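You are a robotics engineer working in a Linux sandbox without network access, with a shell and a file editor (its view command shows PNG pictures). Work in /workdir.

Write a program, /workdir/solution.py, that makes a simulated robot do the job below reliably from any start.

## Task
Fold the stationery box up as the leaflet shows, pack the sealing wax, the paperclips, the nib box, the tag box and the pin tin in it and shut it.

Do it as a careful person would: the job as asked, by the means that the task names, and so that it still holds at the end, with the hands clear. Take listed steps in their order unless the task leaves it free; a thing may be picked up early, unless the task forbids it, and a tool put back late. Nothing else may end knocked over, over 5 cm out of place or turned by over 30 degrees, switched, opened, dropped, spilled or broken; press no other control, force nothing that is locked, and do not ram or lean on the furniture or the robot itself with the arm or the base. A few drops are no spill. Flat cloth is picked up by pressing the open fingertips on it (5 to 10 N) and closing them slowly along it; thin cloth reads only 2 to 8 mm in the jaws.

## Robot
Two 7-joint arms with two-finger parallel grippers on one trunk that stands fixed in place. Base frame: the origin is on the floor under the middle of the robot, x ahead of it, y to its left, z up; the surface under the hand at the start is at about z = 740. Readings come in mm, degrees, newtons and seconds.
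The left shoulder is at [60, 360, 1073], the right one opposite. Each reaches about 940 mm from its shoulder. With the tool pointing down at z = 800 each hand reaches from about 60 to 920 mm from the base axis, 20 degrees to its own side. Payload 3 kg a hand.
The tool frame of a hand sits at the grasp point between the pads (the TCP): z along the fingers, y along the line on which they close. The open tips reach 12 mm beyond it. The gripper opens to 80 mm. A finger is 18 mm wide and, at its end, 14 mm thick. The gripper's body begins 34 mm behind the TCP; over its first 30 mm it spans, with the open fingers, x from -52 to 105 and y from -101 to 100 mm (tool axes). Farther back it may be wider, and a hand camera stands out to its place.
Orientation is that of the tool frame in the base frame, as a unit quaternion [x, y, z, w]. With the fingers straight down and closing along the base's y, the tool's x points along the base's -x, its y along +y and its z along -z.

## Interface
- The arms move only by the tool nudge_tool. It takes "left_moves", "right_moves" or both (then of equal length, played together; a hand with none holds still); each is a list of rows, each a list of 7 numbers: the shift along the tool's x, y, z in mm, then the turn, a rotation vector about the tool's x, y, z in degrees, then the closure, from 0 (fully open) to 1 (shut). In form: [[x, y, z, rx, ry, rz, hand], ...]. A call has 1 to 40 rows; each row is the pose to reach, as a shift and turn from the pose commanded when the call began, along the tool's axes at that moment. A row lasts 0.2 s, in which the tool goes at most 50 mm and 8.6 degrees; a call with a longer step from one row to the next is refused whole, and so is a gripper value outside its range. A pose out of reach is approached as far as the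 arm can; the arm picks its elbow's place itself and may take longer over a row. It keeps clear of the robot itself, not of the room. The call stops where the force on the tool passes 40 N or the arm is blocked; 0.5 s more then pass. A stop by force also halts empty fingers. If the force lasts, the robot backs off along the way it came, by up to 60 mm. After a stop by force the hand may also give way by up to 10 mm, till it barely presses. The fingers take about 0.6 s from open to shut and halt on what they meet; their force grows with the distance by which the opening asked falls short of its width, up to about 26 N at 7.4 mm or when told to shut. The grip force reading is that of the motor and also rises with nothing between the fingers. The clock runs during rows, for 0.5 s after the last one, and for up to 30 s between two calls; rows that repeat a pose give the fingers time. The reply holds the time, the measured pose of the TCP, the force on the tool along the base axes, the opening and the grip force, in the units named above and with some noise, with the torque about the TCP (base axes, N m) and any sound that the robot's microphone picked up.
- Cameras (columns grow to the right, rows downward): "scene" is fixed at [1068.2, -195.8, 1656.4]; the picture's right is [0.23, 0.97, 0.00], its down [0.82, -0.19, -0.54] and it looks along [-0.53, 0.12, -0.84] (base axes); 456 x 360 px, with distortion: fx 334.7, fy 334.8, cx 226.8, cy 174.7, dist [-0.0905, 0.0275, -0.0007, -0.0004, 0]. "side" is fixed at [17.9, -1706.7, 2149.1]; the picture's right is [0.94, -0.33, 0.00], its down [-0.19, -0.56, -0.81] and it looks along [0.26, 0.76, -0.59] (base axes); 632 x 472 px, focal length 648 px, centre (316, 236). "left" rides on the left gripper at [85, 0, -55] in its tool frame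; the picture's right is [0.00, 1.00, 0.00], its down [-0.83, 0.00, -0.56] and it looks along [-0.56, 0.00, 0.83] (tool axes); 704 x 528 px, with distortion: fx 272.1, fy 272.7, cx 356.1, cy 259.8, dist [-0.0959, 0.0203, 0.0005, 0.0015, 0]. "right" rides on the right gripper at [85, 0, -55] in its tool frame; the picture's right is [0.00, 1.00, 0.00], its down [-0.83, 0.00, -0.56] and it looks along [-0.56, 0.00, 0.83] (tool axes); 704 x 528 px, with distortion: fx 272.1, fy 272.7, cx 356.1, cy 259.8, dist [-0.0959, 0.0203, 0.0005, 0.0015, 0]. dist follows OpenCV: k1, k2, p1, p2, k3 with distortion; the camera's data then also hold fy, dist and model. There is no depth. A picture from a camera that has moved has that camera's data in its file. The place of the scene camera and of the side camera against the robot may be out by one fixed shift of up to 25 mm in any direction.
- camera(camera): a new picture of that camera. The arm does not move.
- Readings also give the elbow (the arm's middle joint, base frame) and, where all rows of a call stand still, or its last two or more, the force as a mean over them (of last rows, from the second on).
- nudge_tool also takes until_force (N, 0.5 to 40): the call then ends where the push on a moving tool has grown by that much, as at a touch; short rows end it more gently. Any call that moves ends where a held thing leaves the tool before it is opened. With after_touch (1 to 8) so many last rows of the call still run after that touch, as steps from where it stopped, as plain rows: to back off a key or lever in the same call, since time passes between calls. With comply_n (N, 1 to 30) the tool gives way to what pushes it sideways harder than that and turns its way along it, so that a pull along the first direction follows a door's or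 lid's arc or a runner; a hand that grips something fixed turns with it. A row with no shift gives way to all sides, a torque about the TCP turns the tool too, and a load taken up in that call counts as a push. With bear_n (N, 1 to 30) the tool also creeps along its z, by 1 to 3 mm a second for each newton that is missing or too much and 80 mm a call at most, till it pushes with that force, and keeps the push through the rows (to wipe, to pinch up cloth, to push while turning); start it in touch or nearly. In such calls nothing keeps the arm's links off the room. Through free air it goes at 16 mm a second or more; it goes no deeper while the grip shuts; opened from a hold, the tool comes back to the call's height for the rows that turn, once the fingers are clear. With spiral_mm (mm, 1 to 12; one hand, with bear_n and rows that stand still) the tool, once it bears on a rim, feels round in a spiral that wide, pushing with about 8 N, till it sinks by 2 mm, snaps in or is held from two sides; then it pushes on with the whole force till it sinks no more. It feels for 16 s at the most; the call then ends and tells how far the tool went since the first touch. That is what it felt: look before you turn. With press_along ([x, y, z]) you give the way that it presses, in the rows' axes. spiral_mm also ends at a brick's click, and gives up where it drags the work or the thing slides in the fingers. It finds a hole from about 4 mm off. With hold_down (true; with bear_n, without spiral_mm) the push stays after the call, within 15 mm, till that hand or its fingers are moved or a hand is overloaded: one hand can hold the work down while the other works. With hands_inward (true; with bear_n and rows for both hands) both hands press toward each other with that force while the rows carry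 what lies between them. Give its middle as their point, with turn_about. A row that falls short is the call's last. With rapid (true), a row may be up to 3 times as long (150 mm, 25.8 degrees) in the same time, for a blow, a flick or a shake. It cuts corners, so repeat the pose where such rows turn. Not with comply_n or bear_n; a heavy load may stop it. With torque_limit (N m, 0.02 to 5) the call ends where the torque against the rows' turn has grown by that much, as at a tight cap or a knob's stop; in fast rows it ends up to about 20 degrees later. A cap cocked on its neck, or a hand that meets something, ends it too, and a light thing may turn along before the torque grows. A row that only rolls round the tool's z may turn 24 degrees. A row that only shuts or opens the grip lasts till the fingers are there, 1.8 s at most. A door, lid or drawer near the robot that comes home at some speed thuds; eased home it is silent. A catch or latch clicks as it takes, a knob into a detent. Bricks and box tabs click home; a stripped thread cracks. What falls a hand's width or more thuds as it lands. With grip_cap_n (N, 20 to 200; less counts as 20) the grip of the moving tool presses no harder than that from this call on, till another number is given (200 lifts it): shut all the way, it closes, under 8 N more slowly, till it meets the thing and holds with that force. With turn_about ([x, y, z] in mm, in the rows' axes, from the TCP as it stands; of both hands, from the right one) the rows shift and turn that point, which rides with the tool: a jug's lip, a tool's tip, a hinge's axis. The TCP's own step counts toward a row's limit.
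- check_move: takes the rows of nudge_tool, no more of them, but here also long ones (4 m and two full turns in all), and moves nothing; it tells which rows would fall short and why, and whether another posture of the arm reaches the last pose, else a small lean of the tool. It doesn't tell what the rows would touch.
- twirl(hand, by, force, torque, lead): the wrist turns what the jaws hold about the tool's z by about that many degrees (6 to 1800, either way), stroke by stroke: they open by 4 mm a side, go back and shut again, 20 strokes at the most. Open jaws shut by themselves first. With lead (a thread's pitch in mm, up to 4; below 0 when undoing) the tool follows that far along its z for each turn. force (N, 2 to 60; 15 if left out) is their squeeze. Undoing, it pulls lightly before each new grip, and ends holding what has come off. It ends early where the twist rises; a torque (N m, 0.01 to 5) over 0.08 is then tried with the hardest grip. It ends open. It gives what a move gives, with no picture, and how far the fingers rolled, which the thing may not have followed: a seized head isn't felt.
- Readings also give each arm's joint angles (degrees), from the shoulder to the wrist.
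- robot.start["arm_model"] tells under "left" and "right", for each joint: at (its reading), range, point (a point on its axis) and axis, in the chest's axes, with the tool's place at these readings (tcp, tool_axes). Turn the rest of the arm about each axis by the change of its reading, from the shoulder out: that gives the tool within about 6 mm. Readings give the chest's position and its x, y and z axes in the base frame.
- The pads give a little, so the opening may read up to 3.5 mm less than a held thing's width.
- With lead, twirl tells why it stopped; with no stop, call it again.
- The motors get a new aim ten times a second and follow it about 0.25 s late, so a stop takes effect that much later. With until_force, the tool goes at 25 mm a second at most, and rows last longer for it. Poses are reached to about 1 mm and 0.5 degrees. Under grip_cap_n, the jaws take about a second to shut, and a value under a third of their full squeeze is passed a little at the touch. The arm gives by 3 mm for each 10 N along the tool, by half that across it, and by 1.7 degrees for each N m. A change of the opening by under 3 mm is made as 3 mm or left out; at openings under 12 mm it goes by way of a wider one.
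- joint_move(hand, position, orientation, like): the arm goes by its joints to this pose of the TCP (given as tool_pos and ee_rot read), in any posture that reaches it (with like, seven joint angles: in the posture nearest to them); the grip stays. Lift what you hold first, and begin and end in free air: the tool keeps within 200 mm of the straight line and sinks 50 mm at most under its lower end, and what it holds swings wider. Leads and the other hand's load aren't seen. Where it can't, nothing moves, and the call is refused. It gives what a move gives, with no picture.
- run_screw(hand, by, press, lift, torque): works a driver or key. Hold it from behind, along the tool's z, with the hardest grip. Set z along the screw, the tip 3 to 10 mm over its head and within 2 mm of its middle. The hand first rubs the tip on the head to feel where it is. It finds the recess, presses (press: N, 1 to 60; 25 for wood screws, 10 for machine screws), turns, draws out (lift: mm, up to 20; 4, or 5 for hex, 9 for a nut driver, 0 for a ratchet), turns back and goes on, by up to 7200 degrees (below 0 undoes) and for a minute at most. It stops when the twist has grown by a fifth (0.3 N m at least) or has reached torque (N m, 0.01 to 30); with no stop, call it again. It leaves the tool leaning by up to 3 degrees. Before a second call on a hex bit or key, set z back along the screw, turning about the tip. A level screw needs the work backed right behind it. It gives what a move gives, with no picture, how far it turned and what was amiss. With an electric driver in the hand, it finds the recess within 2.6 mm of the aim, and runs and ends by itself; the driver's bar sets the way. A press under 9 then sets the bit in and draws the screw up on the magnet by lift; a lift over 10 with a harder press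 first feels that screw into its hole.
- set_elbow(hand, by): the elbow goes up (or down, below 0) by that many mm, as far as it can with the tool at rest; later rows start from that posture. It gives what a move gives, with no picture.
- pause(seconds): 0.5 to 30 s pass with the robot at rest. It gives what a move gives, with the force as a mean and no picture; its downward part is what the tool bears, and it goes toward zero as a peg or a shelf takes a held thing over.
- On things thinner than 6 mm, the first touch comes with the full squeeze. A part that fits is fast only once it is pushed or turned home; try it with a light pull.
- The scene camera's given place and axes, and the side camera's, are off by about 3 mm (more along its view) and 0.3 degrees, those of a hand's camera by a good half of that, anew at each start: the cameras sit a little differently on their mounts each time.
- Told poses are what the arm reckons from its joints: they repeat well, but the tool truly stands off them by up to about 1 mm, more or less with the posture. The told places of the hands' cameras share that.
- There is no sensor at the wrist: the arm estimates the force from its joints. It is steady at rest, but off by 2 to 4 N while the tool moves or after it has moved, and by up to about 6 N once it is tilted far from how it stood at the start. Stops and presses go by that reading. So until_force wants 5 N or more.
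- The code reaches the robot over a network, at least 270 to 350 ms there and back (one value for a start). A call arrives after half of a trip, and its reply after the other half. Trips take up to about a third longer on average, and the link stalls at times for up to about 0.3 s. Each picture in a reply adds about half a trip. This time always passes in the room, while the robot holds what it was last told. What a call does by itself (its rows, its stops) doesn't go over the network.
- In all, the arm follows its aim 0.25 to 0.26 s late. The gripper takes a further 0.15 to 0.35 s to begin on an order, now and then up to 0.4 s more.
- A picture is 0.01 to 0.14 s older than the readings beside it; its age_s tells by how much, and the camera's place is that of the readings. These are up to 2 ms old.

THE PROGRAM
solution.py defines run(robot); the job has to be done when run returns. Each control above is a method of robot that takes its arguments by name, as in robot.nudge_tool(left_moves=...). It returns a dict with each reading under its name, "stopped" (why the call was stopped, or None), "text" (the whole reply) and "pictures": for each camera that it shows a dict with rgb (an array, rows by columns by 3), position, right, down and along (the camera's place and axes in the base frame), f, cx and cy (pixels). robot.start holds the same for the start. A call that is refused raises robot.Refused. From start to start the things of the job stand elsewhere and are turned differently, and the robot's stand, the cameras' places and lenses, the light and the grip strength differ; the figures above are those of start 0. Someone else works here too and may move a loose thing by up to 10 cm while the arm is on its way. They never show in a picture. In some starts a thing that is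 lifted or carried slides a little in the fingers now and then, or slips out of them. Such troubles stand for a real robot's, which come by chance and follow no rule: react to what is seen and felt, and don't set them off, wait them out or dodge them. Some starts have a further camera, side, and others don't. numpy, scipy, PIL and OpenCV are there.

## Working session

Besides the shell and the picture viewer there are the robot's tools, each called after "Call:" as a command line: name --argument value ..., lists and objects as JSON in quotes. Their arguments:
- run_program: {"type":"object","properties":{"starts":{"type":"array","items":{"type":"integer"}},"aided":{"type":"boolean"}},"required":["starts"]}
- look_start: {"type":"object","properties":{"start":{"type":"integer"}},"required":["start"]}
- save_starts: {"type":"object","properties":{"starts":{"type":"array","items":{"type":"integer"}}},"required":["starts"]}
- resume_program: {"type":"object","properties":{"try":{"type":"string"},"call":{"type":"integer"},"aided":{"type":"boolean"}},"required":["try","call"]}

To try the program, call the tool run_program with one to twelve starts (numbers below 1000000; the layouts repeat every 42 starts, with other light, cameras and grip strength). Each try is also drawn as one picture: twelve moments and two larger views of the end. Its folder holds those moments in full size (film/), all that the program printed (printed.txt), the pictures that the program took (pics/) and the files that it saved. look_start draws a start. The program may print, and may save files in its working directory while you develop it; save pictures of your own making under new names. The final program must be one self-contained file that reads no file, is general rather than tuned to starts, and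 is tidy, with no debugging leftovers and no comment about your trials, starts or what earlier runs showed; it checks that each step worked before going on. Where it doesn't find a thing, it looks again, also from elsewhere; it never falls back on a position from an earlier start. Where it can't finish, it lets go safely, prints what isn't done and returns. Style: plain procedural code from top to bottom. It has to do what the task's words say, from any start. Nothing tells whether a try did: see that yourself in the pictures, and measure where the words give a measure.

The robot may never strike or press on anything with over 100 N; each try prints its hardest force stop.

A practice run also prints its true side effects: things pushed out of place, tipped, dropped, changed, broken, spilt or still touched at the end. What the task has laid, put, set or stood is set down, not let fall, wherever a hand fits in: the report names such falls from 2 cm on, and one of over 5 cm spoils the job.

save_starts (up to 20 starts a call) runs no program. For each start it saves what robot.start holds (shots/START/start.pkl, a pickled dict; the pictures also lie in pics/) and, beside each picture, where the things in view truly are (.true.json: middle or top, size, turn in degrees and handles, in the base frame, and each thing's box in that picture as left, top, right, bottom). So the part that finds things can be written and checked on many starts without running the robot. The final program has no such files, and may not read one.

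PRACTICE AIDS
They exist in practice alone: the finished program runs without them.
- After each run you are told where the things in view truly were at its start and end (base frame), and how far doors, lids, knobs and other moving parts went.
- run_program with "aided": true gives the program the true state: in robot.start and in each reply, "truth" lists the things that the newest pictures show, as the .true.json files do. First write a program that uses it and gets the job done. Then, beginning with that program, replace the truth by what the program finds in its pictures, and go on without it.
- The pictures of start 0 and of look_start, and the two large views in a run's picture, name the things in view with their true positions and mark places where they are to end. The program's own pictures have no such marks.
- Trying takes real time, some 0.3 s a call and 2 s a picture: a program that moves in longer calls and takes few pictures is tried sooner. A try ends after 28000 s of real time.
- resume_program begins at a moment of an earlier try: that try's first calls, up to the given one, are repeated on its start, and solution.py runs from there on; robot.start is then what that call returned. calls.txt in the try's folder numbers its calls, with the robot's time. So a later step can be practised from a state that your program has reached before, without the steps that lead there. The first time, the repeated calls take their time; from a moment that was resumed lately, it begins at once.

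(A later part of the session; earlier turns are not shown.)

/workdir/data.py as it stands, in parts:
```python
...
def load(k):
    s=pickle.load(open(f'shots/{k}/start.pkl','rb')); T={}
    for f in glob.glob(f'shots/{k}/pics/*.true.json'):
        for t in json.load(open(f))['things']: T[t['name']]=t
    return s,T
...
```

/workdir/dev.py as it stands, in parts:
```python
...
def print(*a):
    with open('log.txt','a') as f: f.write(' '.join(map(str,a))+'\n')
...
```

```bash
cd /workdir && cat dev.py build.py tl.py brief.sh last.sh; ls runs | tail -20
```

```text
# ======================= practice-only hooks
import pickle, base64, time, sys, traceback
np.set_printoptions(suppress=True,linewidth=200,formatter={'float_kind':lambda x:f'{x:.1f}'})
D=SimpleNamespace(n=0,truth={},fresh={},looks=[],states={},pics=[],taken=0)
def print(*a):
    with open('log.txt','a') as f: f.write(' '.join(map(str,a))+'\n')
KNOWN={'stops so far'}|{h+k for h in SIDE_OF for k in('_tool_pos','_ee_rot','_force','_still pressing with','_mean force','_moment','_grip_width','_grip_force','_joint angles','_elbow'," joints allow a turn about the tool's z of")}|{'t','chest position','chest axes'}
NAMES={'left side':'side-','right side':'side+','left front ear':'front ear-','right front ear':'front ear+','left back ear':'back ear-','right back ear':'back ear+','front wall':'front','wall top':'roll','inner wall':'inner','back wall':'back','lid':'lid','lid flap':'flap','left lid wing':'wing-','right lid wing':'wing+'}
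def short(k): return {'front ear+':'fe+','front ear-':'fe-','back ear+':'be+','back ear-':'be-'}.get(k,k)
def fmt(s): return ' '.join(f'{short(k)}={v:.0f}' if k not in('x','y','yaw','z') else f'{v:.1f}' for k,v in s.items())
def true_state(tr):
    tr={t['name'].replace('stationery box ',''):t for t in tr.values()}; s={}
    if 'stationery box' in tr:
        c=np.array(tr['stationery box']['centre'][:2]); P={'back wall':(0,81.5),'front wall':(0,-81.5),'left side':(-96.5,0),'right side':(96.5,0)}
        a=np.array([(0,0)]+[P[n] for n in P if n in tr],float); b=np.array([c]+[tr[n]['pivot'][:2] for n in P if n in tr],float); a0=a-a.mean(0);b0=b-b.mean(0)
        yaw=np.degrees(np.arctan2((a0[:,0]*b0[:,1]-a0[:,1]*b0[:,0]).sum(),(a0*b0).sum())) if len(a)>2 else tr['stationery box']['yaw']
        c=b.mean(0)-turn(UP,yaw)[:2,:2]@a.mean(0); s={'x':c[0],'y':c[1],'yaw':yaw}
        if tr['stationery box']['tilt']: s['tilt']=tr['stationery box']['tilt']
    s.update({NAMES[n]:tr[n]['now'] for n in NAMES if n in tr}); return s
class Proxy:
    def __init__(s,r): s.r=r; s.start=r.start; s.Refused=r.Refused; s.last={}
    def __getattr__(s,name):
        def call(**k):
            r=getattr(s.r,name)(**k); D.n+=1
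            tr={t['name']:t for t in r.get('truth') or []}; D.truth.update(tr)
            if name=='camera': D.fresh.update(tr); D.pics.append(D.taken); D.taken+=1; return r
            if name=='check_move': return r
            D.fresh=dict(tr); D.pics=[]
            fr=[f for f in traceback.extract_stack()[:-1] if f.name not in('move','move_both','call','<genexpr>')][-2:]
            line=f"  {D.n} {r['t']:.0f}s {'>'.join(f.name for f in fr)}"
            for h in SIDE_OF:
                f=np.array(r[h+'_force'])
                if (h+'_moves' in k or name=='pause' or np.linalg.norm(f)>32) and hasattr(job,'box'):
                    o,A=frame_of(job.box); R=Rotation.from_quat(r[h+'_ee_rot']).as_matrix()
                    line+=f" |{h[0]} {A.T@(r[h+'_tool_pos']+12*R[:,2]-o)} F{np.round(A.T@f).astype(int)}"+(f" w{r[h+'_grip_width']:.0f}" if r[h+'_grip_width']>1 else '')
            st=true_state(tr); ch={k_:v for k_,v in st.items() if abs(v-s.last.get(k_,0))>=1.5}
            if {'x','y','yaw'}&set(ch): ch={**{k_:st[k_] for k_ in('x','y','yaw')},**ch}
            s.last.update(ch); print(line,'|',fmt(ch))
            extra=[l for l in r['text'].split('\n') if l.split(':')[0] not in KNOWN]
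            if extra: print('   !',D.n,[e[:230] for e in extra])
            return r
        return call
def wrap(name):
    def deco(f):
        g=globals()[name]; globals()[name]=lambda *a,**k:f(g,*a,**k)
    return deco
def keep(kind,**k):
    D.looks.append(dict(kind=kind,n=D.n,pics=list(D.pics),truth=dict(D.fresh),tint=job.table_tint,mount=job.mount,**k)); pickle.dump(D.looks,open('looks.pkl','wb'))
@wrap('measure_box')
def _(g,views,expected=None,*a):
    before=dict(job.box); st=true_state(D.fresh); t=time.process_time()
    keep('box',before=before,expected=expected,true=st)
    try: r=g(views,expected,*a)
    except Trouble as e:
        print('LOOK failed',e); r=None
        if not USE_TRUTH: raise
    keys=['x','y','yaw',*(expected or {})]
    err={k:(job.box[k]-st[k]+180)%360-180 for k in keys if k in st and k in job.box}
    print(f"LOOK {D.n} {fmt({k:job.box.get(k,0) for k in keys})}"+(f" ERR {fmt(err)}" if err else ''),f'{time.process_time()-t:.1f}s')
    if USE_TRUTH: job.box={**job.box,**(expected or {}),**{k:v for k,v in st.items() if k!='tilt' and(abs(v)>3 or k in job.box)}}
    return r
@wrap('find_things')
def _(g,views,names,*a):
    keep('things',names=list(names),box=dict(job.box),things=dict(job.things))
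    old={n:dict(s) for n,s in job.things.items()}; r=g(views,names,*a); o=[]
    for n in names:
        if n in r: o.append(n+' MISSING'); continue
        s=job.things[n]; t=D.fresh.get(n); e=t and np.array([s['x']-t['centre'][0],s['y']-t['centre'][1],((s['yaw']-t['yaw']+90)%180-90)*(n!='pin tin')])
        if len(names)==1 or n not in old or np.hypot(s['x']-old[n]['x'],s['y']-old[n]['y'])>6 or (t and abs(e).max()>4): o.append(f"{n} {fmt(s)}"+(f' err{e}' if t else ''))
    if o: print('THINGS',D.n,'; '.join(o))
    return r
@wrap('held_thing')
def _(g,view,name,*a):
    keep('held',name=name,pose=tuple(measured(view.hand)),args=a,box=dict(job.box)); s=g(view,name,*a); t=D.fresh.get(name); p=measured(view.hand).position
    print('HELD',name,vec(s['x'],s['y'],s['z']+TABLE)-p,t and vec(s['x'],s['y'],s['z']+TABLE+THINGS[name][2]/2)-t['centre'],t and t['tilt']); return s
def mark(tag):
    print('MARK',D.n,f"{job.reply['t']:.0f}s",tag,*[np.round(job.reply[h+'_joint angles']).astype(int)[[0,2,4]] for h in SIDE_OF])
    D.states[D.n]={k:(np.float16(v) if isinstance(v,np.ndarray) and v.size>1000 and v.dtype!=bool else v) for k,v in vars(job).items() if k not in('robot','reply','aim')}
    D.states[D.n]['aim']={h:tuple(p) for h,p in job.aim.items()}
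    D.states[D.n]=pickle.loads(pickle.dumps(D.states[D.n]))
    pickle.dump(D.states,open('states.pkl','wb'))
@wrap('look_from_home')
def _(g,*a,**k):
    r=g(*a,**k); mark([f.name for f in traceback.extract_stack()][-3]); return r
_run=run
def run(robot):
    try:
        if RESUME is None and 'main' not in globals(): return _run(Proxy(robot))
        p=Proxy(robot)
        if RESUME:
            import zlib
            D.n,st=pickle.loads(zlib.decompress(base64.b64decode(RESUME)))
            if 'left_tool_pos' not in p.start: p.start=p.pause(seconds=.5)
        begin(p)
        if RESUME:
            vars(job).update({k:(np.float64(v) if isinstance(v,np.ndarray) and v.dtype==np.float16 else v) for k,v in st.items()}); job.aim={h:Pose(*v) for h,v in job.aim.items()}
        main()
    except Exception: print(traceback.format_exc())
#!/usr/bin/env python3
"""build.py [final] [truth] [main=file] [from=run:call]"""
import sys,glob,pickle,base64,zlib
a=dict((x.split('=')+[1])[:2] for x in sys.argv[1:])
s=''.join(open(f).read() for f in sorted(glob.glob('/workdir/src/*.py')))
if 'final' not in a:
    s+=open('/workdir/dev.py').read()+f"USE_TRUTH={'truth' in a}\n"; r=None
    if 'from' in a:
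        d,n=a['from'].split(':'); st=pickle.load(open(glob.glob(f'/workdir/runs/{d}*')[0]+'/states.pkl','rb'))
        r=base64.b64encode(zlib.compress(pickle.dumps((int(n),st[int(n)]))))
    s+=f'RESUME={r!r}\n'
    if 'main' in a: s+=open(a['main']).read()
compile(s,'s','exec'); open('/workdir/solution.py','w').write(s)
"""replays the box looks of runs offline"""
import time,sys
from data import *
exec(''.join(open(f).read() for f in sorted(glob.glob('src/*.py'))))
def short(k): return {'front ear+':'fe+','front ear-':'fe-','back ear+':'be+','back ear-':'be-'}.get(k,k)
def fmt(s): return ' '.join(f'{short(k)}={v:.0f}' if k not in('x','y','yaw','z') else f'{v:.1f}' for k,v in s.items())
def looks(pattern,kind='box'):
    for d in sorted(glob.glob('runs/'+pattern)):
        fs=sorted([f for f in hand_pics(d) if '/000' not in f],key=lambda f:int(f.split('/')[-1].split('_')[0]))
        for L in pickle.load(open(d+'/looks.pkl','rb')):
            if L['kind']!=kind: continue
            job.table_tint=L['tint']; job.mount=L['mount']; L['files']=[fs[k] for k in L['pics']]; L['dir']=d
            yield L
def views_of(L): return [make_view(f.split('_')[-1][:-4],pic(f)) for f in L['files']]
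def draw(L,views,name,state):
    o=[]
    for f,v in zip(L['files'],views):
        c=pic(f); im=cv2.undistort(c['rgb'],v.lens,c['dist'])[...,::-1].copy()
        seen,parts=parts_in_front(v,solids_of(name,state))
        for p in parts: cv2.polylines(im,[cv2.convexHull(np.int32(pixels_of(v,p@seen).round()))],True,(255,0,255))
        o.append(im)
    return o
if __name__=='__main__':
    only=list(map(int,sys.argv[2:])); ims=[]
    for L in looks(sys.argv[1]):
        if only and L['n'] not in only: continue
        job.box=dict(L['before']); views=views_of(L); t=time.time()
        try: measure_box(views,L['expected'])
        except Trouble as e: print(e)
        st=L['true']; keys=['x','y','yaw',*(L['expected'] or {})]
        print(L['dir'][5:],L['n'],fmt({k:job.box.get(k,0) for k in keys[3:]}),'ERR',fmt({k:(job.box.get(k,0)-st[k]+180)%360-180 for k in keys if k in st}),f'{time.time()-t:.1f}s')
        if only: ims+=draw(L,views,'box',job.box)
    if ims:
        ims+=[0*ims[0]]*(len(ims)%2); cv2.imwrite('pics/m11.png',np.vstack([np.hstack(ims[i:i+2]) for i in range(0,len(ims),2)]))
#!/bin/bash
for d in $(ls -d /workdir/runs/* | sort -V | tail -${1:-1}); do echo "## $d"; grep -E "${2:-^   !|MARK|Trying|Stopped|Error|Refused|HELD|MISSING|folded,|failed}" $d/log.txt | sed -e 's/approached as far as the arm can//' -e 's/; the commanded pose.*//' -e 's/ \[[-0-9 ]*\] \[[-0-9 ]*\]$//' | cut -c1-170 | awk '/^MARK/{printf "%s:%s ",$2,substr($4,1,5);m=1;next}{if(m)print "";m=0;print}'; echo; done
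#!/bin/bash
for d in $(ls -d /workdir/runs/* | sort -V | tail -${1:-1}); do echo $d; cat $d/log.txt; done
071_start0
072_start103
072_start106
072_start107
072_start112
072_start122
072_start124
072_start85
072_start87
072_start91
072_start99
073_start0
074_start0
074_start18
075_start10
076_start0
077_start0
077_start1
077_start22
077_start38
```

```bash
cd /workdir && ls runs/077_start38 runs/077_start38/film | head -40; grep -E "^LOOK" runs/077_start0/log.txt | cut -c1-150; nproc; free -g
```

```text
runs/077_start38:
calls.txt
film
film.png
log.txt
looks.pkl
pics
printed.txt
solution.py
states.pkl

runs/077_start38/film:
00_0s.png
01_37s.png
02_78s.png
03_108s.png
04_158s.png
05_225s.png
06_318s.png
07_441s.png
08_613s.png
09_723s.png
10_845s.png
11_977s.png
LOOK 25 555.9 -35.1 -8.1 ERR 0.3 -0.4 0.0 0.1s
LOOK 41 555.9 -35.2 -8.1 ERR 0.2 -0.5 0.0 0.1s
LOOK 44 556.1 -35.1 -8.1 ERR 0.5 -0.3 0.2 0.1s
LOOK 50 562.5 -75.2 -7.0 ERR 0.5 -0.1 0.0 0.1s
LOOK 53 562.0 -74.5 -6.8 ERR 0.0 0.5 0.3 0.1s
LOOK 59 530.9 -69.8 -1.1 ERR 0.2 -0.5 -0.1 0.1s
LOOK 62 531.2 -70.0 -1.0 ERR 0.4 -0.8 0.3 0.1s
LOOK 68 554.0 -70.5 1.1 ERR 0.2 -0.3 0.1 0.1s
LOOK 71 553.7 -70.1 1.1 ERR 0.0 0.1 0.0 0.1s
LOOK 78 543.0 -69.2 2.4 ERR -0.1 0.1 0.4 0.1s
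LOOK 81 543.1 -69.2 2.3 ERR 0.3 -0.2 0.1 0.1s
LOOK 90 541.8 -71.4 1.7 side+=13 ERR -0.0 -0.8 0.2 side+=0 0.2s
LOOK 98 542.5 -71.3 1.7 side+=89 ERR 0.4 -0.6 -0.3 0.3s
LOOK 101 542.6 -71.1 1.8 ERR 0.2 -0.5 0.2 0.1s
LOOK 110 551.6 -66.0 3.1 side-=3 ERR 4.6 6.2 0.8 side-=-3 0.1s
LOOK 118 549.0 -72.1 3.5 side-=88 ERR -0.0 -0.2 0.5 side-=1 0.4s
LOOK 121 550.0 -71.2 3.6 ERR 1.0 0.4 0.2 0.1s
LOOK 134 548.8 -71.8 3.5 fe+=81 fe-=88 ERR 0.2 -0.4 0.3 fe+=-5 fe-=0 0.4s
LOOK 137 548.7 -70.2 3.3 ERR 0.1 1.2 0.1 0.1s
LOOK 150 549.3 -71.7 3.3 be+=82 be-=84 ERR 0.1 -0.4 -0.1 0.3s
LOOK 153 549.5 -70.1 3.3 ERR 0.3 1.3 0.1 0.1s
LOOK 168 549.7 -68.8 4.5 roll=17 ERR -1.9 -0.2 0.6 roll=0 0.2s
LOOK 176 551.1 -70.2 3.9 front=51 roll=34 inner=38 ERR -0.5 -0.3 0.2 front=0 roll=-21 inner=23 0.4s
LOOK 179 551.5 -69.7 3.9 ERR -0.2 0.0 0.1 0.1s
LOOK 196 552.1 -69.9 3.9 front=90 ERR -0.0 0.0 0.3 front=0 0.3s
LOOK 199 552.2 -69.5 3.9 ERR 0.1 0.0 0.1 0.1s
LOOK 207 553.8 -67.6 4.7 wing+=14 ERR 0.2 0.4 0.0 wing+=-0 0.2s
LOOK 215 553.2 -68.5 4.8 wing+=95 ERR 0.0 -0.1 0.1 wing+=1 0.3s
LOOK 218 553.7 -67.8 4.9 ERR 0.6 0.6 0.4 0.1s
LOOK 226 555.3 -66.6 3.8 wing-=10 ERR 0.3 1.3 0.2 wing-=3 0.2s
LOOK 234 552.0 -67.4 2.1 wing-=173 ERR -0.0 -0.2 0.1 wing-=82 0.6s
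LOOK 237 552.3 -67.4 1.9 ERR 0.1 -0.3 -0.0 0.1s
LOOK 246 557.8 -71.5 2.0 flap=8 ERR 6.0 -4.2 0.6 flap=-5 0.1s
LOOK 254 551.3 -67.4 1.7 flap=79 ERR -0.3 -0.2 -0.3 flap=-0 0.4s
LOOK 257 552.0 -67.2 1.6 ERR 0.2 0.1 -0.0 0.1s
LOOK 277 550.9 -67.3 2.1 back=39 lid=7 ERR -0.2 0.0 0.1 lid=0 0.4s
LOOK 288 550.6 -67.2 2.0 ERR -0.2 0.2 -0.1 0.1s
LOOK 296 550.8 -67.3 2.1 ERR -0.2 -0.0 0.1 0.1s
LOOK 307 552.1 -67.2 2.2 ERR 1.3 0.0 0.3 0.1s
LOOK 315 551.0 -67.4 2.1 ERR -0.1 -0.2 0.1 0.1s
LOOK 326 551.4 -68.2 2.1 ERR 0.5 -0.9 -0.0 0.1s
LOOK 334 550.9 -67.3 2.0 ERR -0.2 -0.0 0.0 0.1s
LOOK 345 550.3 -67.1 2.4 ERR -0.5 0.3 0.3 0.1s
LOOK 354 550.7 -67.2 2.1 ERR -0.4 0.1 0.1 0.1s
LOOK 365 551.8 -67.1 2.2 ERR 1.0 0.2 0.1 0.1s
LOOK 373 551.1 -67.3 2.1 ERR -0.0 0.0 0.1 0.1s
LOOK 384 551.6 -67.2 2.1 ERR 0.8 0.1 0.0 0.1s
LOOK 392 551.0 -67.1 2.1 ERR -0.1 0.1 0.1 0.1s
LOOK 402 549.0 -68.9 3.1 ERR 0.1 0.4 0.1 0.2s
LOOK 413 549.5 -69.2 3.1 ERR 0.7 0.0 0.4 0.2s
LOOK 421 548.9 -69.2 3.0 ERR 0.0 0.1 0.0 0.1s
LOOK 432 548.6 -70.5 2.4 ERR -1.0 0.1 -0.2 0.2s
LOOK 440 549.6 -70.3 2.7 ERR 0.2 0.5 -0.3 0.1s
LOOK 451 549.2 -74.8 2.5 ERR -0.6 0.8 -0.2 0.1s
LOOK 459 549.8 -75.7 2.6 ERR -0.0 0.1 -0.4 0.1s
LOOK 470 548.5 -77.4 3.2 ERR -0.5 0.4 -0.3 0.2s
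LOOK 478 549.4 -77.7 3.4 ERR -0.0 0.1 0.4 0.1s
LOOK 488 549.8 -79.7 3.2 ERR -0.1 0.1 0.2 0.1s
LOOK 498 548.1 -80.6 3.3 ERR 0.3 0.2 0.3 0.1s
LOOK 508 545.7 -82.0 2.9 ERR -0.2 0.3 -0.1 0.1s
2
               total        used        free      shared  buff/cache   available
Mem:               3           0           3           0           0           3
Swap:              0           0           0
```

```bash
cd /workdir && cat data.py; grep -E "HELD" runs/077_*/log.txt | cut -c1-150
```

```text
import pickle,json,glob,numpy as np
def load(k):
    s=pickle.load(open(f'shots/{k}/start.pkl','rb')); T={}
    for f in glob.glob(f'shots/{k}/pics/*.true.json'):
        for t in json.load(open(f))['things']: T[t['name']]=t
    return s,T
import cv2
def pic(path):
    c=json.load(open(path[:-4]+'.json')); c={k:(np.array(v) if isinstance(v,list) else v) for k,v in c.items()}
    c['rgb']=cv2.imread(path)[...,::-1].copy(); return c
def hand_pics(d): return sorted(glob.glob(d+'/pics/*_left.png')+glob.glob(d+'/pics/*_right.png'))
def proj(cam,P):
    d=P-np.array(cam['position']); x=d@np.array(cam['right']);y=d@np.array(cam['down']);z=d@np.array(cam['along'])
    x=x/z;y=y/z
    k1,k2,p1,p2,k3=cam.get('dist',[0]*5); r2=x*x+y*y; f=1+k1*r2+k2*r2**2
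    return (x*f+2*p1*x*y+p2*(r2+2*x*x))*cam['f']+cam['cx'],(y*f+p1*(r2+2*y*y)+2*p2*x*y)*cam.get('fy',cam['f'])+cam['cy']
def true_pose(T):
    P={'':(0,0),' back wall':(0,81.5),' front wall':(0,-81.5),' left side':(-96.5,0),' right side':(96.5,0),' lid':(0,129.5),' lid flap':(0,282.7),' wall top':(0,-129.7),' inner wall':(0,-136.4)}
    n=[k for k in P if 'stationery box'+k in T]
    a=np.array([P[k] for k in n],float); b=np.array([T['stationery box'+k]['pivot' if k else 'centre'][:2] for k in n],float)
    a0=a-a.mean(0);b0=b-b.mean(0); y=np.arctan2((a0[:,0]*b0[:,1]-a0[:,1]*b0[:,0]).sum(),(a0*b0).sum())
    c=b.mean(0)-np.array([[np.cos(y),-np.sin(y)],[np.sin(y),np.cos(y)]])@a.mean(0)
    return np.array([*c,np.degrees(y)])
runs/077_start0/log.txt:HELD tag box [0.7 -3.2 -20.3] [0.8 -4.5 -4.0] 0
runs/077_start0/log.txt:HELD pin tin [-0.0 1.6 -17.9] [0.2 3.5 -1.1] 0
runs/077_start0/log.txt:HELD sealing wax [0.4 1.0 -18.5] [1.2 1.2 -2.5] 0
runs/077_start0/log.txt:HELD nib box [0.6 -1.7 -19.0] [0.9 -2.1 -1.4] 0
runs/077_start0/log.txt:HELD paperclips [-4.2 3.9 -20.5] [-4.4 4.5 -3.5] 0
runs/077_start0/log.txt:HELD paperclips [-0.6 8.0 -20.6] [-0.9 5.4 -4.4] 0
runs/077_start0/log.txt:HELD paperclips [-4.7 6.4 -19.7] [-4.3 5.2 -3.5] 0
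runs/077_start0/log.txt:HELD tag box [0.6 -8.4 -20.4] [0.3 -4.5 -3.9] 1
runs/077_start0/log.txt:HELD tag box [1.0 -5.2 -20.1] [0.5 -4.2 -3.7] 0
runs/077_start0/log.txt:HELD tag box [0.7 -9.2 -19.9] [0.4 -4.5 -3.3] 0
runs/077_start1/log.txt:HELD tag box [0.2 -3.2 -19.3] [-0.2 -3.9 -3.4] 0
runs/077_start1/log.txt:HELD pin tin [1.7 5.0 -19.8] [1.3 6.2 -3.6] 0
runs/077_start1/log.txt:HELD sealing wax [1.2 -1.9 -18.4] [1.1 -0.8 -2.1] 0
runs/077_start1/log.txt:HELD nib box [0.2 -1.7 -20.3] [-0.0 -2.6 -1.9] 0
runs/077_start1/log.txt:HELD paperclips [1.8 3.3 -19.5] [2.0 4.3 -3.0] 0
runs/077_start1/log.txt:HELD paperclips [2.7 5.2 -20.8] [2.9 6.5 -4.1] 2
runs/077_start1/log.txt:HELD paperclips [1.9 6.0 -21.9] [1.9 7.7 -5.2] 3
runs/077_start22/log.txt:HELD tag box [-0.4 -2.8 -19.6] [-0.1 -3.0 -2.6] 0
runs/077_start22/log.txt:HELD pin tin [0.1 4.2 -19.3] [0.3 5.8 -2.1] 0
runs/077_start22/log.txt:HELD tag box [0.4 -10.2 -21.8] [0.4 -5.6 -4.6] 1
runs/077_start22/log.txt:HELD tag box [0.7 -10.2 -22.6] [1.0 -6.1 -5.0] 1
runs/077_start22/log.txt:HELD tag box [1.2 -8.4 -22.2] [1.2 -6.0 -5.4] 3
runs/077_start22/log.txt:HELD tag box [2.7 1.5 -23.0] [3.2 -1.6 2.8] 6
runs/077_start22/log.txt:HELD tag box [0.8 -9.2 -20.8] [0.5 -6.0 -3.5] 6
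runs/077_start22/log.txt:HELD tag box [0.6 -7.1 -19.7] [1.0 -5.9 -2.8] 8
runs/077_start22/log.txt:HELD tag box [1.9 -6.8 -19.3] [2.1 -5.5 -1.6] 10
runs/077_start22/log.txt:HELD tag box [2.4 -6.2 -18.6] [2.8 -5.2 -0.7] 12
runs/077_start38/log.txt:HELD tag box [0.6 -2.0 -20.1] [-0.4 -4.2 -3.2] 0
runs/077_start38/log.txt:HELD pin tin [0.7 4.7 -20.9] [0.6 5.4 -4.8] 0
runs/077_start38/log.txt:HELD sealing wax [0.7 0.8 -17.8] [0.1 0.4 -2.4] 0
runs/077_start38/log.txt:HELD nib box [0.1 -2.6 -18.2] [-0.9 -2.7 -1.8] 0
runs/077_start38/log.txt:HELD paperclips [1.0 4.0 -19.5] [0.3 3.0 -2.9] 0
```

View /workdir/runs/077_start38/film.png

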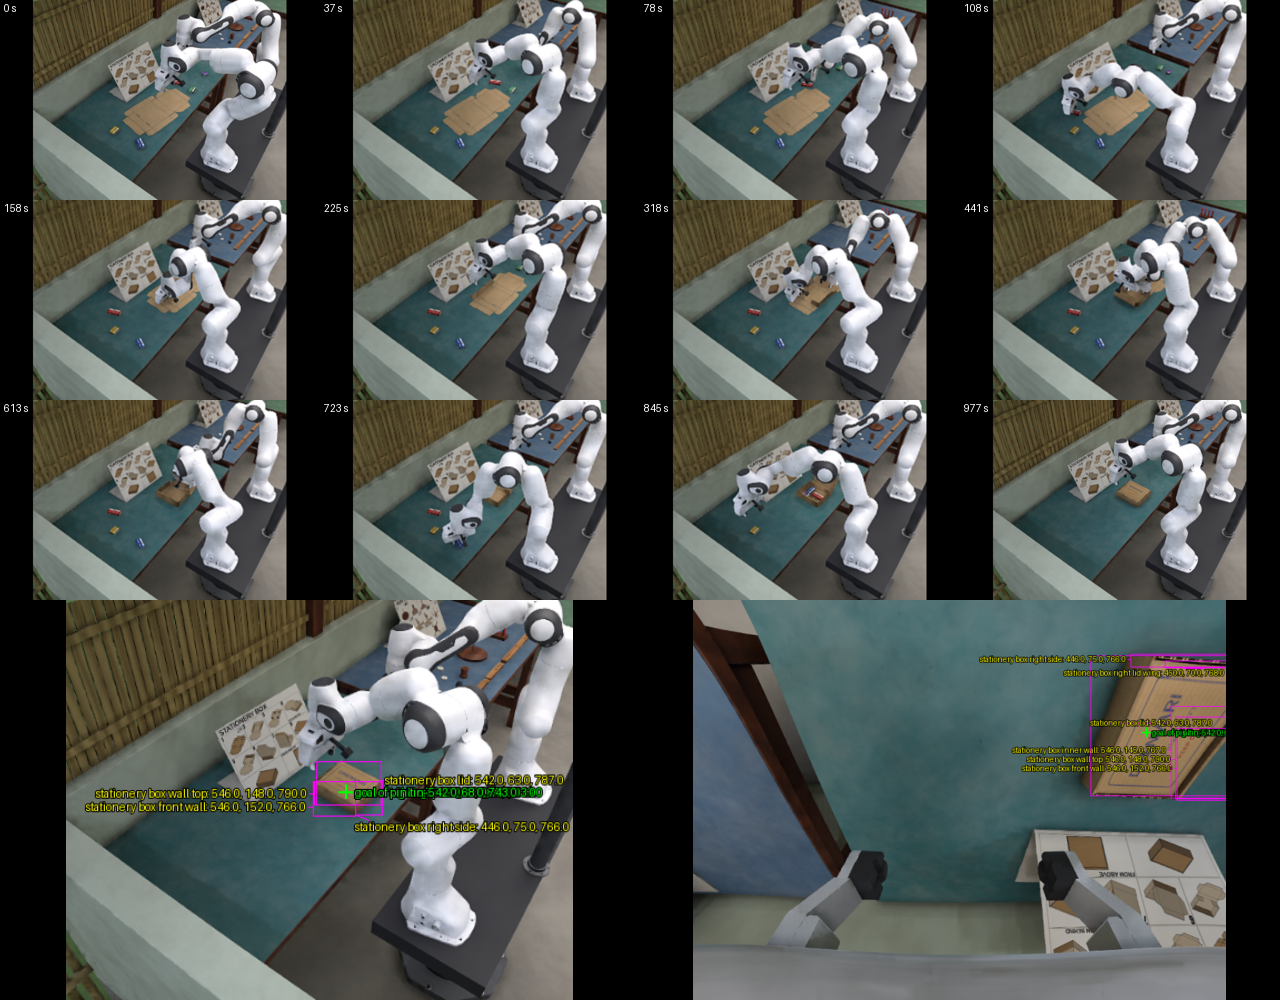

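```bash
cd /workdir && cat > errs.sh <<'EOF'
#!/bin/bash
# large LOOK errors of runs matching pattern
python3 - "$@" <<'E'
import sys,glob,re
for d in sorted(glob.glob('/workdir/runs/'+sys.argv[1])):
    for l in open(d+'/log.txt'):
        if l.startswith('LOOK'):
            if 'ERR' in l:
                e=l.split('ERR')[1].split()[:-1]; v=[abs(float(x.split('=')[-1])) for x in e]
                if max(v[:2])>1.8 or v[2]>1 or (v[3:] and max(v[3:])>6): print(d[-7:],l.strip())
            else: print(d[-7:],l.strip())
E
EOF
chmod +x errs.sh; ./errs.sh '077*'
```

```text
_start0 LOOK 110 551.6 -66.0 3.1 side-=3 ERR 4.6 6.2 0.8 side-=-3 0.1s
_start0 LOOK 168 549.7 -68.8 4.5 roll=17 ERR -1.9 -0.2 0.6 roll=0 0.2s
_start0 LOOK 176 551.1 -70.2 3.9 front=51 roll=34 inner=38 ERR -0.5 -0.3 0.2 front=0 roll=-21 inner=23 0.4s
_start0 LOOK 234 552.0 -67.4 2.1 wing-=173 ERR -0.0 -0.2 0.1 wing-=82 0.6s
_start0 LOOK 246 557.8 -71.5 2.0 flap=8 ERR 6.0 -4.2 0.6 flap=-5 0.1s
_start1 LOOK 145 614.7 67.4 176.9 side+=5 ERR 4.3 -6.2 -0.8 side+=-4 0.2s
_start1 LOOK 211 611.6 71.7 177.1 front=50 roll=39 inner=34 ERR -0.6 -1.6 -0.2 front=-1 roll=-16 inner=18 0.3s
_start1 LOOK 301 625.5 78.1 178.5 flap=4 ERR 6.8 6.5 -0.1 flap=-7 0.1s
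_start1 LOOK 343 619.0 56.8 178.1 ERR -0.4 -15.7 -0.7 0.2s
_start1 LOOK 454 619.9 72.9 178.7 back=78 lid=66 ERR 0.6 0.2 -0.2 back=-12 lid=-5 0.2s
start22 LOOK failed the outline of the box is unclear
start22 LOOK 152 630.8 -70.0 -6.0 side-=0 ERR -4.2 2.2 -1.1 0.4s
start22 LOOK 176 634.5 -71.5 -4.6 fe+=86 fe-=53 ERR -1.1 0.3 0.0 fe+=1 fe-=-35 0.4s
start22 LOOK 219 637.5 -70.5 -4.0 front=51 roll=38 inner=34 ERR -1.0 0.5 -0.3 front=0 roll=-17 inner=20 0.4s
start22 LOOK 271 639.9 -68.7 -4.2 wing-=8 ERR -2.0 -0.4 -0.4 wing-=1 0.2s
start22 LOOK 291 646.7 -73.0 -4.1 flap=5 ERR 3.7 -4.9 0.1 flap=-6 0.2s
start22 LOOK 352 641.2 -66.7 -3.8 ERR -1.2 1.9 0.0 0.1s
start38 LOOK 134 544.6 67.1 177.5 side+=7 ERR 4.2 -4.7 -0.7 side+=-3 0.2s
start38 LOOK 158 540.1 71.9 177.5 fe+=53 fe-=81 ERR -1.1 -0.5 0.2 fe+=-33 fe-=-4 0.4s
start38 LOOK 201 541.8 70.9 177.4 front=48 roll=34 inner=38 ERR -1.3 -1.0 0.3 front=-1 roll=-20 inner=24 0.4s
start38 LOOK 221 541.4 71.7 177.6 front=91 ERR -1.9 -0.1 0.2 front=2 0.4s
start38 LOOK 262 543.0 69.8 177.6 wing+=103 ERR -2.4 -0.0 0.6 wing+=13 0.4s
start38 LOOK 274 549.8 74.3 177.6 flap=5 ERR 4.5 4.2 -0.0 flap=-7 0.1s
start38 LOOK 282 543.7 69.9 177.8 flap=77 ERR -1.9 -0.3 -0.2 flap=-2 0.3s
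start38 LOOK 306 544.0 70.2 177.8 back=37 lid=7 ERR -2.1 -0.1 -0.2 lid=2 0.4s
start38 LOOK 317 546.6 56.4 177.1 ERR 1.0 -13.9 -0.4 0.2s
start38 LOOK 325 544.0 70.2 177.8 ERR -2.1 -0.1 -0.2 0.1s
start38 LOOK 344 544.2 70.2 177.8 ERR -1.9 -0.1 -0.2 0.1s
start38 LOOK 355 545.2 72.8 177.7 ERR -0.4 2.4 0.3 0.1s
start38 LOOK 363 544.2 70.3 177.8 ERR -1.9 -0.0 -0.2 0.1s
start38 LOOK 423 543.1 69.2 177.6 back=78 lid=62 ERR 1.0 -1.1 0.4 back=-12 lid=-10 0.2s
```

```bash
cd /workdir && python3 tl.py '077_start0' 90 110 246 226 234
```

```text
077_start0 90 side+=13 ERR -0.0 -0.8 0.2 side+=0 0.2s
077_start0 110 side-=3 ERR 4.6 6.2 0.8 side-=-3 0.1s
077_start0 226 wing-=10 ERR 0.3 1.3 0.2 wing-=3 0.1s
077_start0 234 wing-=173 ERR -0.0 -0.2 0.1 wing-=82 0.5s
077_start0 246 flap=8 ERR 6.0 -4.2 0.6 flap=-5 0.1s
```

View /workdir/pics/m11.png

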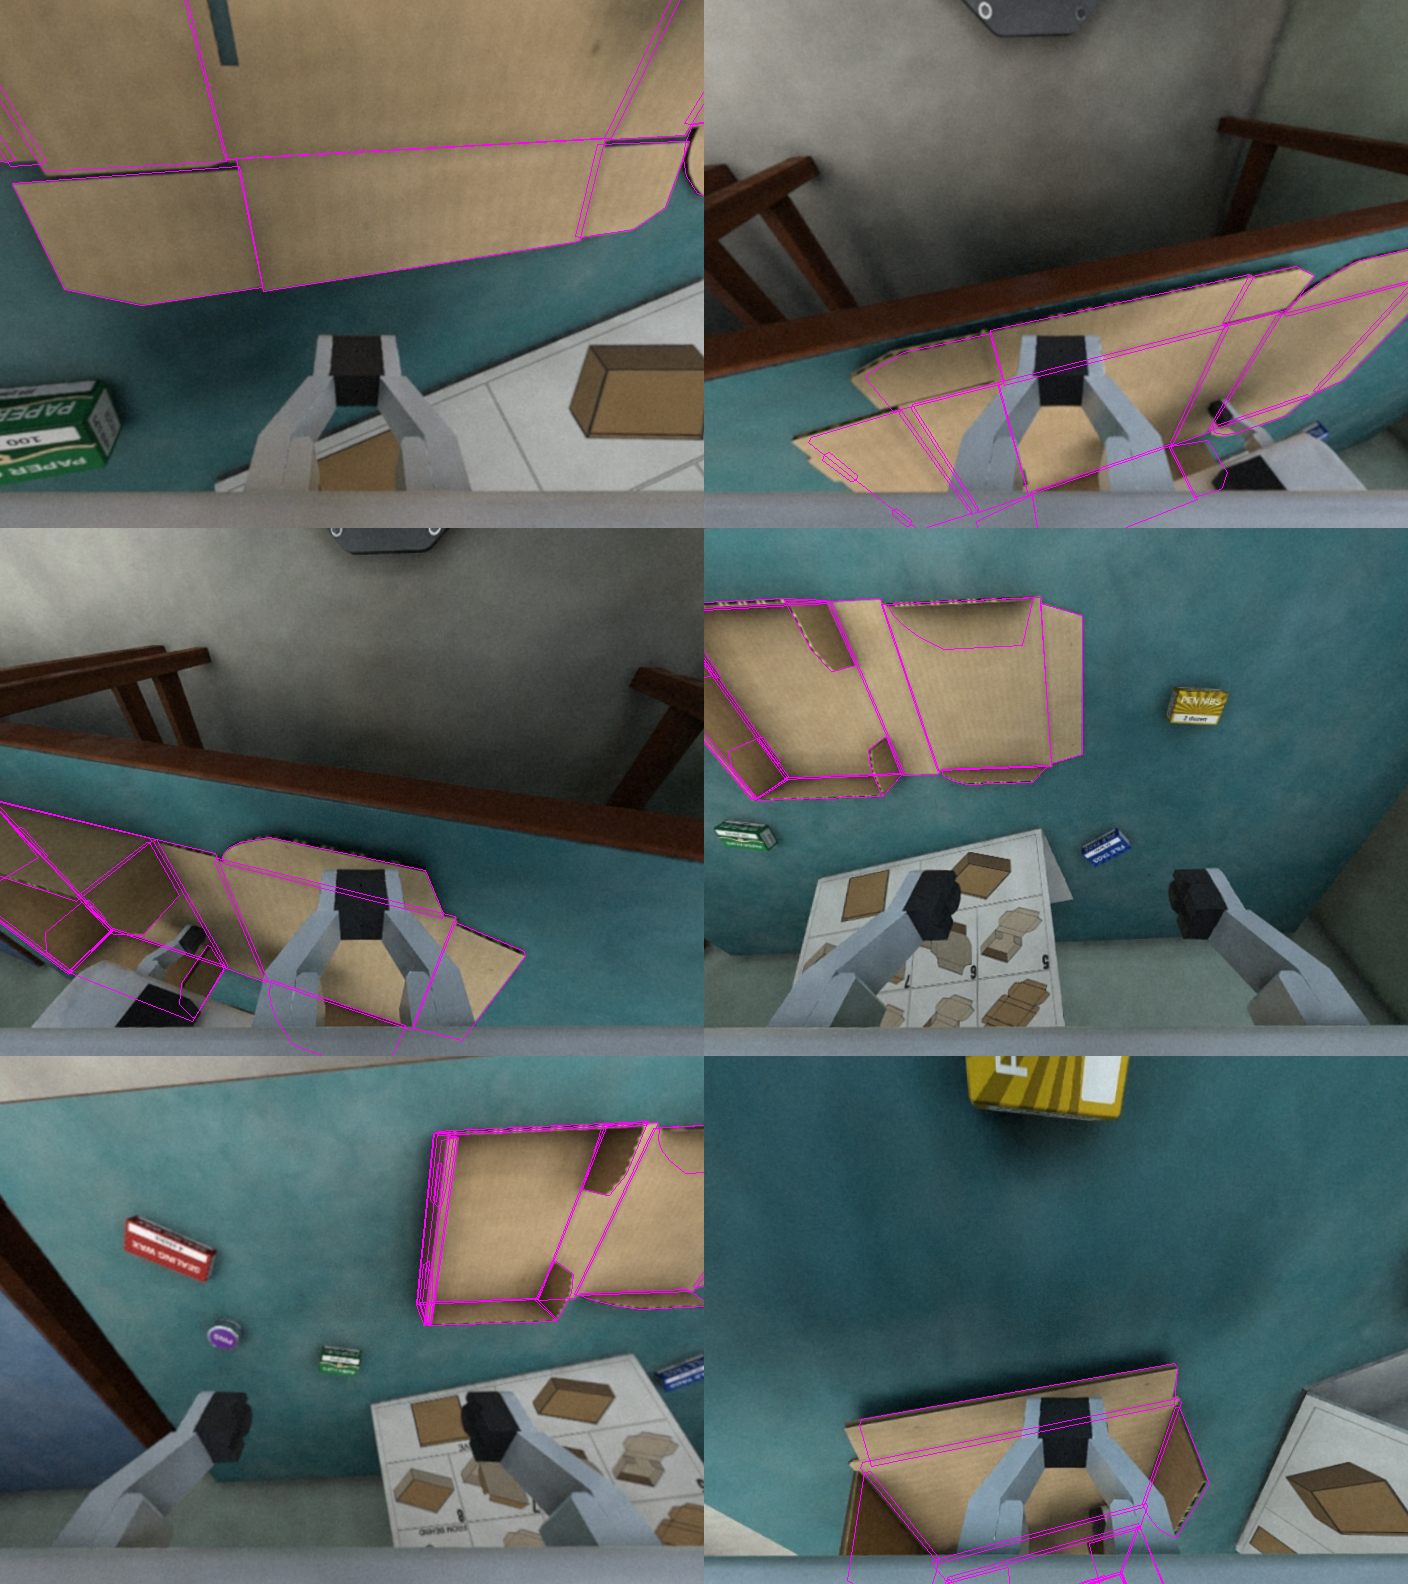

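```bash
cd /workdir && awk '/^MARK 250/,/^MARK 27/' runs/077_start1/log.txt | cut -c1-220; awk '/^MARK 241/,/^MARK 262/' runs/077_start38/log.txt | cut -c1-220
```

```text
MARK 250 570s fold [14  2  0] [-14  28   3]
  251 578s fold_up>hover |l [-20.1 120.7 88.5] F[ 0  0 -1] w80 |r [147.0 239.9 87.8] F[0 0 1] | 
LOOK 253 612.6 72.5 176.7 ERR 0.2 -1.1 -0.1 0.1s
  254 581s fold_up>press |l [-20.0 119.9 6.8] F[1 0 0] w80 | 
  255 584s fold_up>press |l [-21.2 120.5 3.5] F[ 6 -5 18] w80 | 613.4 72.6 176.8
  256 585s fold_up>press |l [-21.3 120.6 3.4] F[ 8 -4 21] w80 | 
  257 587s lift_edge>reach_edge |r [147.5 238.0 11.6] F[0 0 2] | 
  258 589s lift_edge>reach_edge |r [146.5 238.4 4.1] F[0 1 2] | 
  259 591s fold_up>lift_edge |r [135.4 239.3 4.5] F[9 4 7] | 615.0 72.4 177.3
  260 594s fold_up>lift_edge |r [128.6 239.3 24.1] F[ 6  2 -1] | wing+=26
  261 595s fold_up>lift_edge |r [143.3 238.4 32.4] F[-3  0  0] | wing+=7
LOOK 262 615.8 71.6 177.5 wing+=9 ERR 0.1 -0.7 0.2 wing+=2 0.2s
  263 598s fold_up>reach_edge |r [146.1 238.2 11.9] F[0 0 2] | 
  264 599s fold_up>reach_edge |r [146.9 238.8 4.3] F[0 1 4] | 
  265 601s fold_wing>fold_up |r [141.8 237.4 5.6] F[ 0 -1  3] w9 | 
   ! 265 ['stopped in row 3 (right hand): the force on the tool passed its limit at 40 N (the readings are from after the stop); the commanded pose is now the measured one']
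Trying again: stopped in row 3 (right hand): the force on the tool passed its limit at 40 N (the readings are from after the stop); the commanded pose is now the measured one.
  266 603s let_go>set_width |r [141.6 236.6 6.3] F[ 1 -5  8] w14 | 
  267 604s go_home>let_go |r [141.5 239.7 33.4] F[-1  1  1] w16 | 
  268 611s look_from_home>go_home |l [83.8 -152.0 263.8] F[ 0  0 -1] w80 |r [60.9 307.3 251.4] F[1 0 1] w79 | 
LOOK 270 615.2 71.4 177.6 wing+=8 ERR -0.6 -0.8 -0.2 wing+=1 0.4s
MARK 270 611s fold [11  5  0] [-15  30   3]
MARK 241 542s fold [ 4 11  0] [14  1  0]
  242 550s fold_up>hover |l [-19.7 121.1 88.4] F[ 1 -1  0] w80 |r [146.7 239.2 88.4] F[ 0  1 -1] | 
LOOK 244 543.6 69.7 176.7 ERR -1.1 -0.9 -0.1 0.1s
  245 553s fold_up>press |l [-20.5 119.7 7.4] F[2 0 0] w80 | 
  246 556s fold_up>press |l [-20.3 120.6 2.7] F[ 7 -5 18] w80 | 
  247 558s fold_up>press |l [-20.3 120.6 2.7] F[ 9 -6 22] w80 | 
  248 560s lift_edge>reach_edge |r [147.1 238.4 11.9] F[ 0  0 -1] | 
  249 563s lift_edge>reach_edge |r [147.9 238.3 3.8] F[1 0 0] | 
  250 566s fold_up>lift_edge |r [136.5 239.5 3.9] F[11  2  4] | 546.8 69.8 177.1
  251 568s fold_up>lift_edge |r [129.5 239.5 23.9] F[ 9  5 -3] | wing+=30
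  252 570s fold_up>lift_edge |r [144.6 238.1 31.9] F[-1  1 -1] | wing+=10
LOOK 253 545.8 69.4 177.5 wing+=11 ERR -1.4 -0.2 0.2 wing+=1 0.2s
  254 572s fold_up>reach_edge |r [147.2 237.6 11.5] F[ 0  0 -1] | 
  255 574s fold_up>reach_edge |r [147.3 238.6 3.7] F[0 0 1] | 
  256 581s fold_wing>fold_up |r [72.9 238.8 19.5] F[ 2 -2  2] | wing+=151
   ! 256 ['the right forearm leant on something, up to 8 N']
  257 588s fold_up>wait |l [-21.0 120.4 2.5] F[-2  2 21] w80 |r [72.8 238.9 19.4] F[ 1 -1  2] | 
   ! 257 ['the right forearm leant on something, up to 9 N']
  258 590s fold_wing>fold_up |r [144.6 239.5 35.5] F[-1  0 -1] | wing+=89
   ! 258 ['the right forearm leant on something, up to 9 N']
  259 597s look_from_home>go_home |l [13.9 -159.6 252.5] F[2 0 0] w80 |r [-6.4 300.6 255.0] F[-1  1 -1] w80 | 
  260 602s look_from_home>go_home | 
LOOK 262 543.0 69.8 177.6 wing+=103 ERR -2.4 -0.0 0.6 wing+=13 0.4s
MARK 262 602s fold [ 3 12  1] [6 9 1]
```

```bash
cd /workdir && python3 - <<'E'
from data import *
from scipy.spatial.transform import Rotation
np.set_printoptions(precision=2,suppress=True)
for k in (0,1,2,5,9,22,38):
    s,T=load(k); p=s['pictures']['left']; R=Rotation.from_quat(s['left_ee_rot']).as_matrix()
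    print(k,R.T@(np.array(p['position'])-s['left_tool_pos']),R.T@np.array(p['along']),p['f'],p['cx'],p['cy'],np.array(p['rgb']).shape)
E
head -c 900 runs/077_start0/calls.txt; cat runs/077_start0/pics/$(ls runs/077_start0/pics | grep json | sed -n 20p) | head -c 600; ls runs/077_start0/pics | head
```

```text
0 [ 84.01  -0.94 -54.93] [-0.56 -0.    0.83] 272.1 356.1 259.8 (528, 704, 3)
1 [ 83.79  -0.7  -54.87] [-0.56 -0.    0.83] 272.1 356.1 259.8 (528, 704, 3)
2 [ 84.3  -1.  -54.9] [-0.56  0.    0.83] 272.1 356.1 259.8 (528, 704, 3)
5 [ 84.1  -0.9 -55. ] [-0.56  0.    0.83] 272.1 356.1 259.8 (528, 704, 3)
9 [ 83.9  -0.7 -55.1] [-0.56  0.    0.83] 272.1 356.1 259.8 (528, 704, 3)
22 [ 83.89  -0.94 -55.07] [-0.56  0.    0.83] 272.1 356.1 259.8 (528, 704, 3)
38 [ 83.91  -0.7  -54.83] [-0.56 -0.    0.83] 272.1 356.1 259.8 (528, 704, 3)
1 2.6 s nudge_tool
2 3.0 s camera
3 3.7 s camera
4 8.1 s nudge_tool
5 8.5 s camera
6 9.1 s camera
7 13.4 s nudge_tool
8 13.7 s camera
9 14.3 s camera
10 19.0 s nudge_tool
11 19.4 s camera
12 21.7 s nudge_tool
13 22.1 s camera
14 24.1 s nudge_tool
15 26.0 s nudge_tool
16 27.6 s nudge_tool
17 29.7 s nudge_tool
18 33.7 s nudge_tool
19 35.1 s nudge_tool
20 36.7 s nudge_tool
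21 38.8 s nudge_tool
22 40.6 s nudge_tool
23 44.7 s nudge_tool
24 45.1 s camera
25 45.7 s camera
26 49.9 s nudge_tool
27 50.3 s camera
28 52.6 s nudge_tool
29 53.0 s camera
30 55.0 s nudge_tool
31 56.9 s nudge_tool
32 58.4 s nudge_tool
33 60.5 s nudge_tool
34 64.4 s nudge_tool
35 65.7 s nudge_tool
36 67.2 s nudge_tool
37 69.2 s nudge_tool
38 70.9 s nudge_tool
39 75.4 s nudge_tool
40 75.9 s camera
41 76.4 s camera
42 79.5 s nudge_tool
43 80.1 s camera
44 80.7 s camera
45 83.3 s nudge_tool
46 85.6 s nudge_tool
47 87.7 s nud{"position": [450.2, -95.8, 877.9], "right": [0.1264, 0.9749, 0.1834], "down": [0.69, -0.2192, 0.6899], "along": [0.7127, 0.0394, -0.7003], "f": 272.1, "cx": 356.1, "cy": 259.8, "fy": 272.7, "dist": [-0.0959, 0.0203, 0.0005, 0.0015, 0], "model": "radial", "age_s": 0.047}000_left.json
000_left.png
000_right.json
000_right.png
000_scene.json
000_scene.png
000_side.json
000_side.png
002_left.json
002_left.png
```

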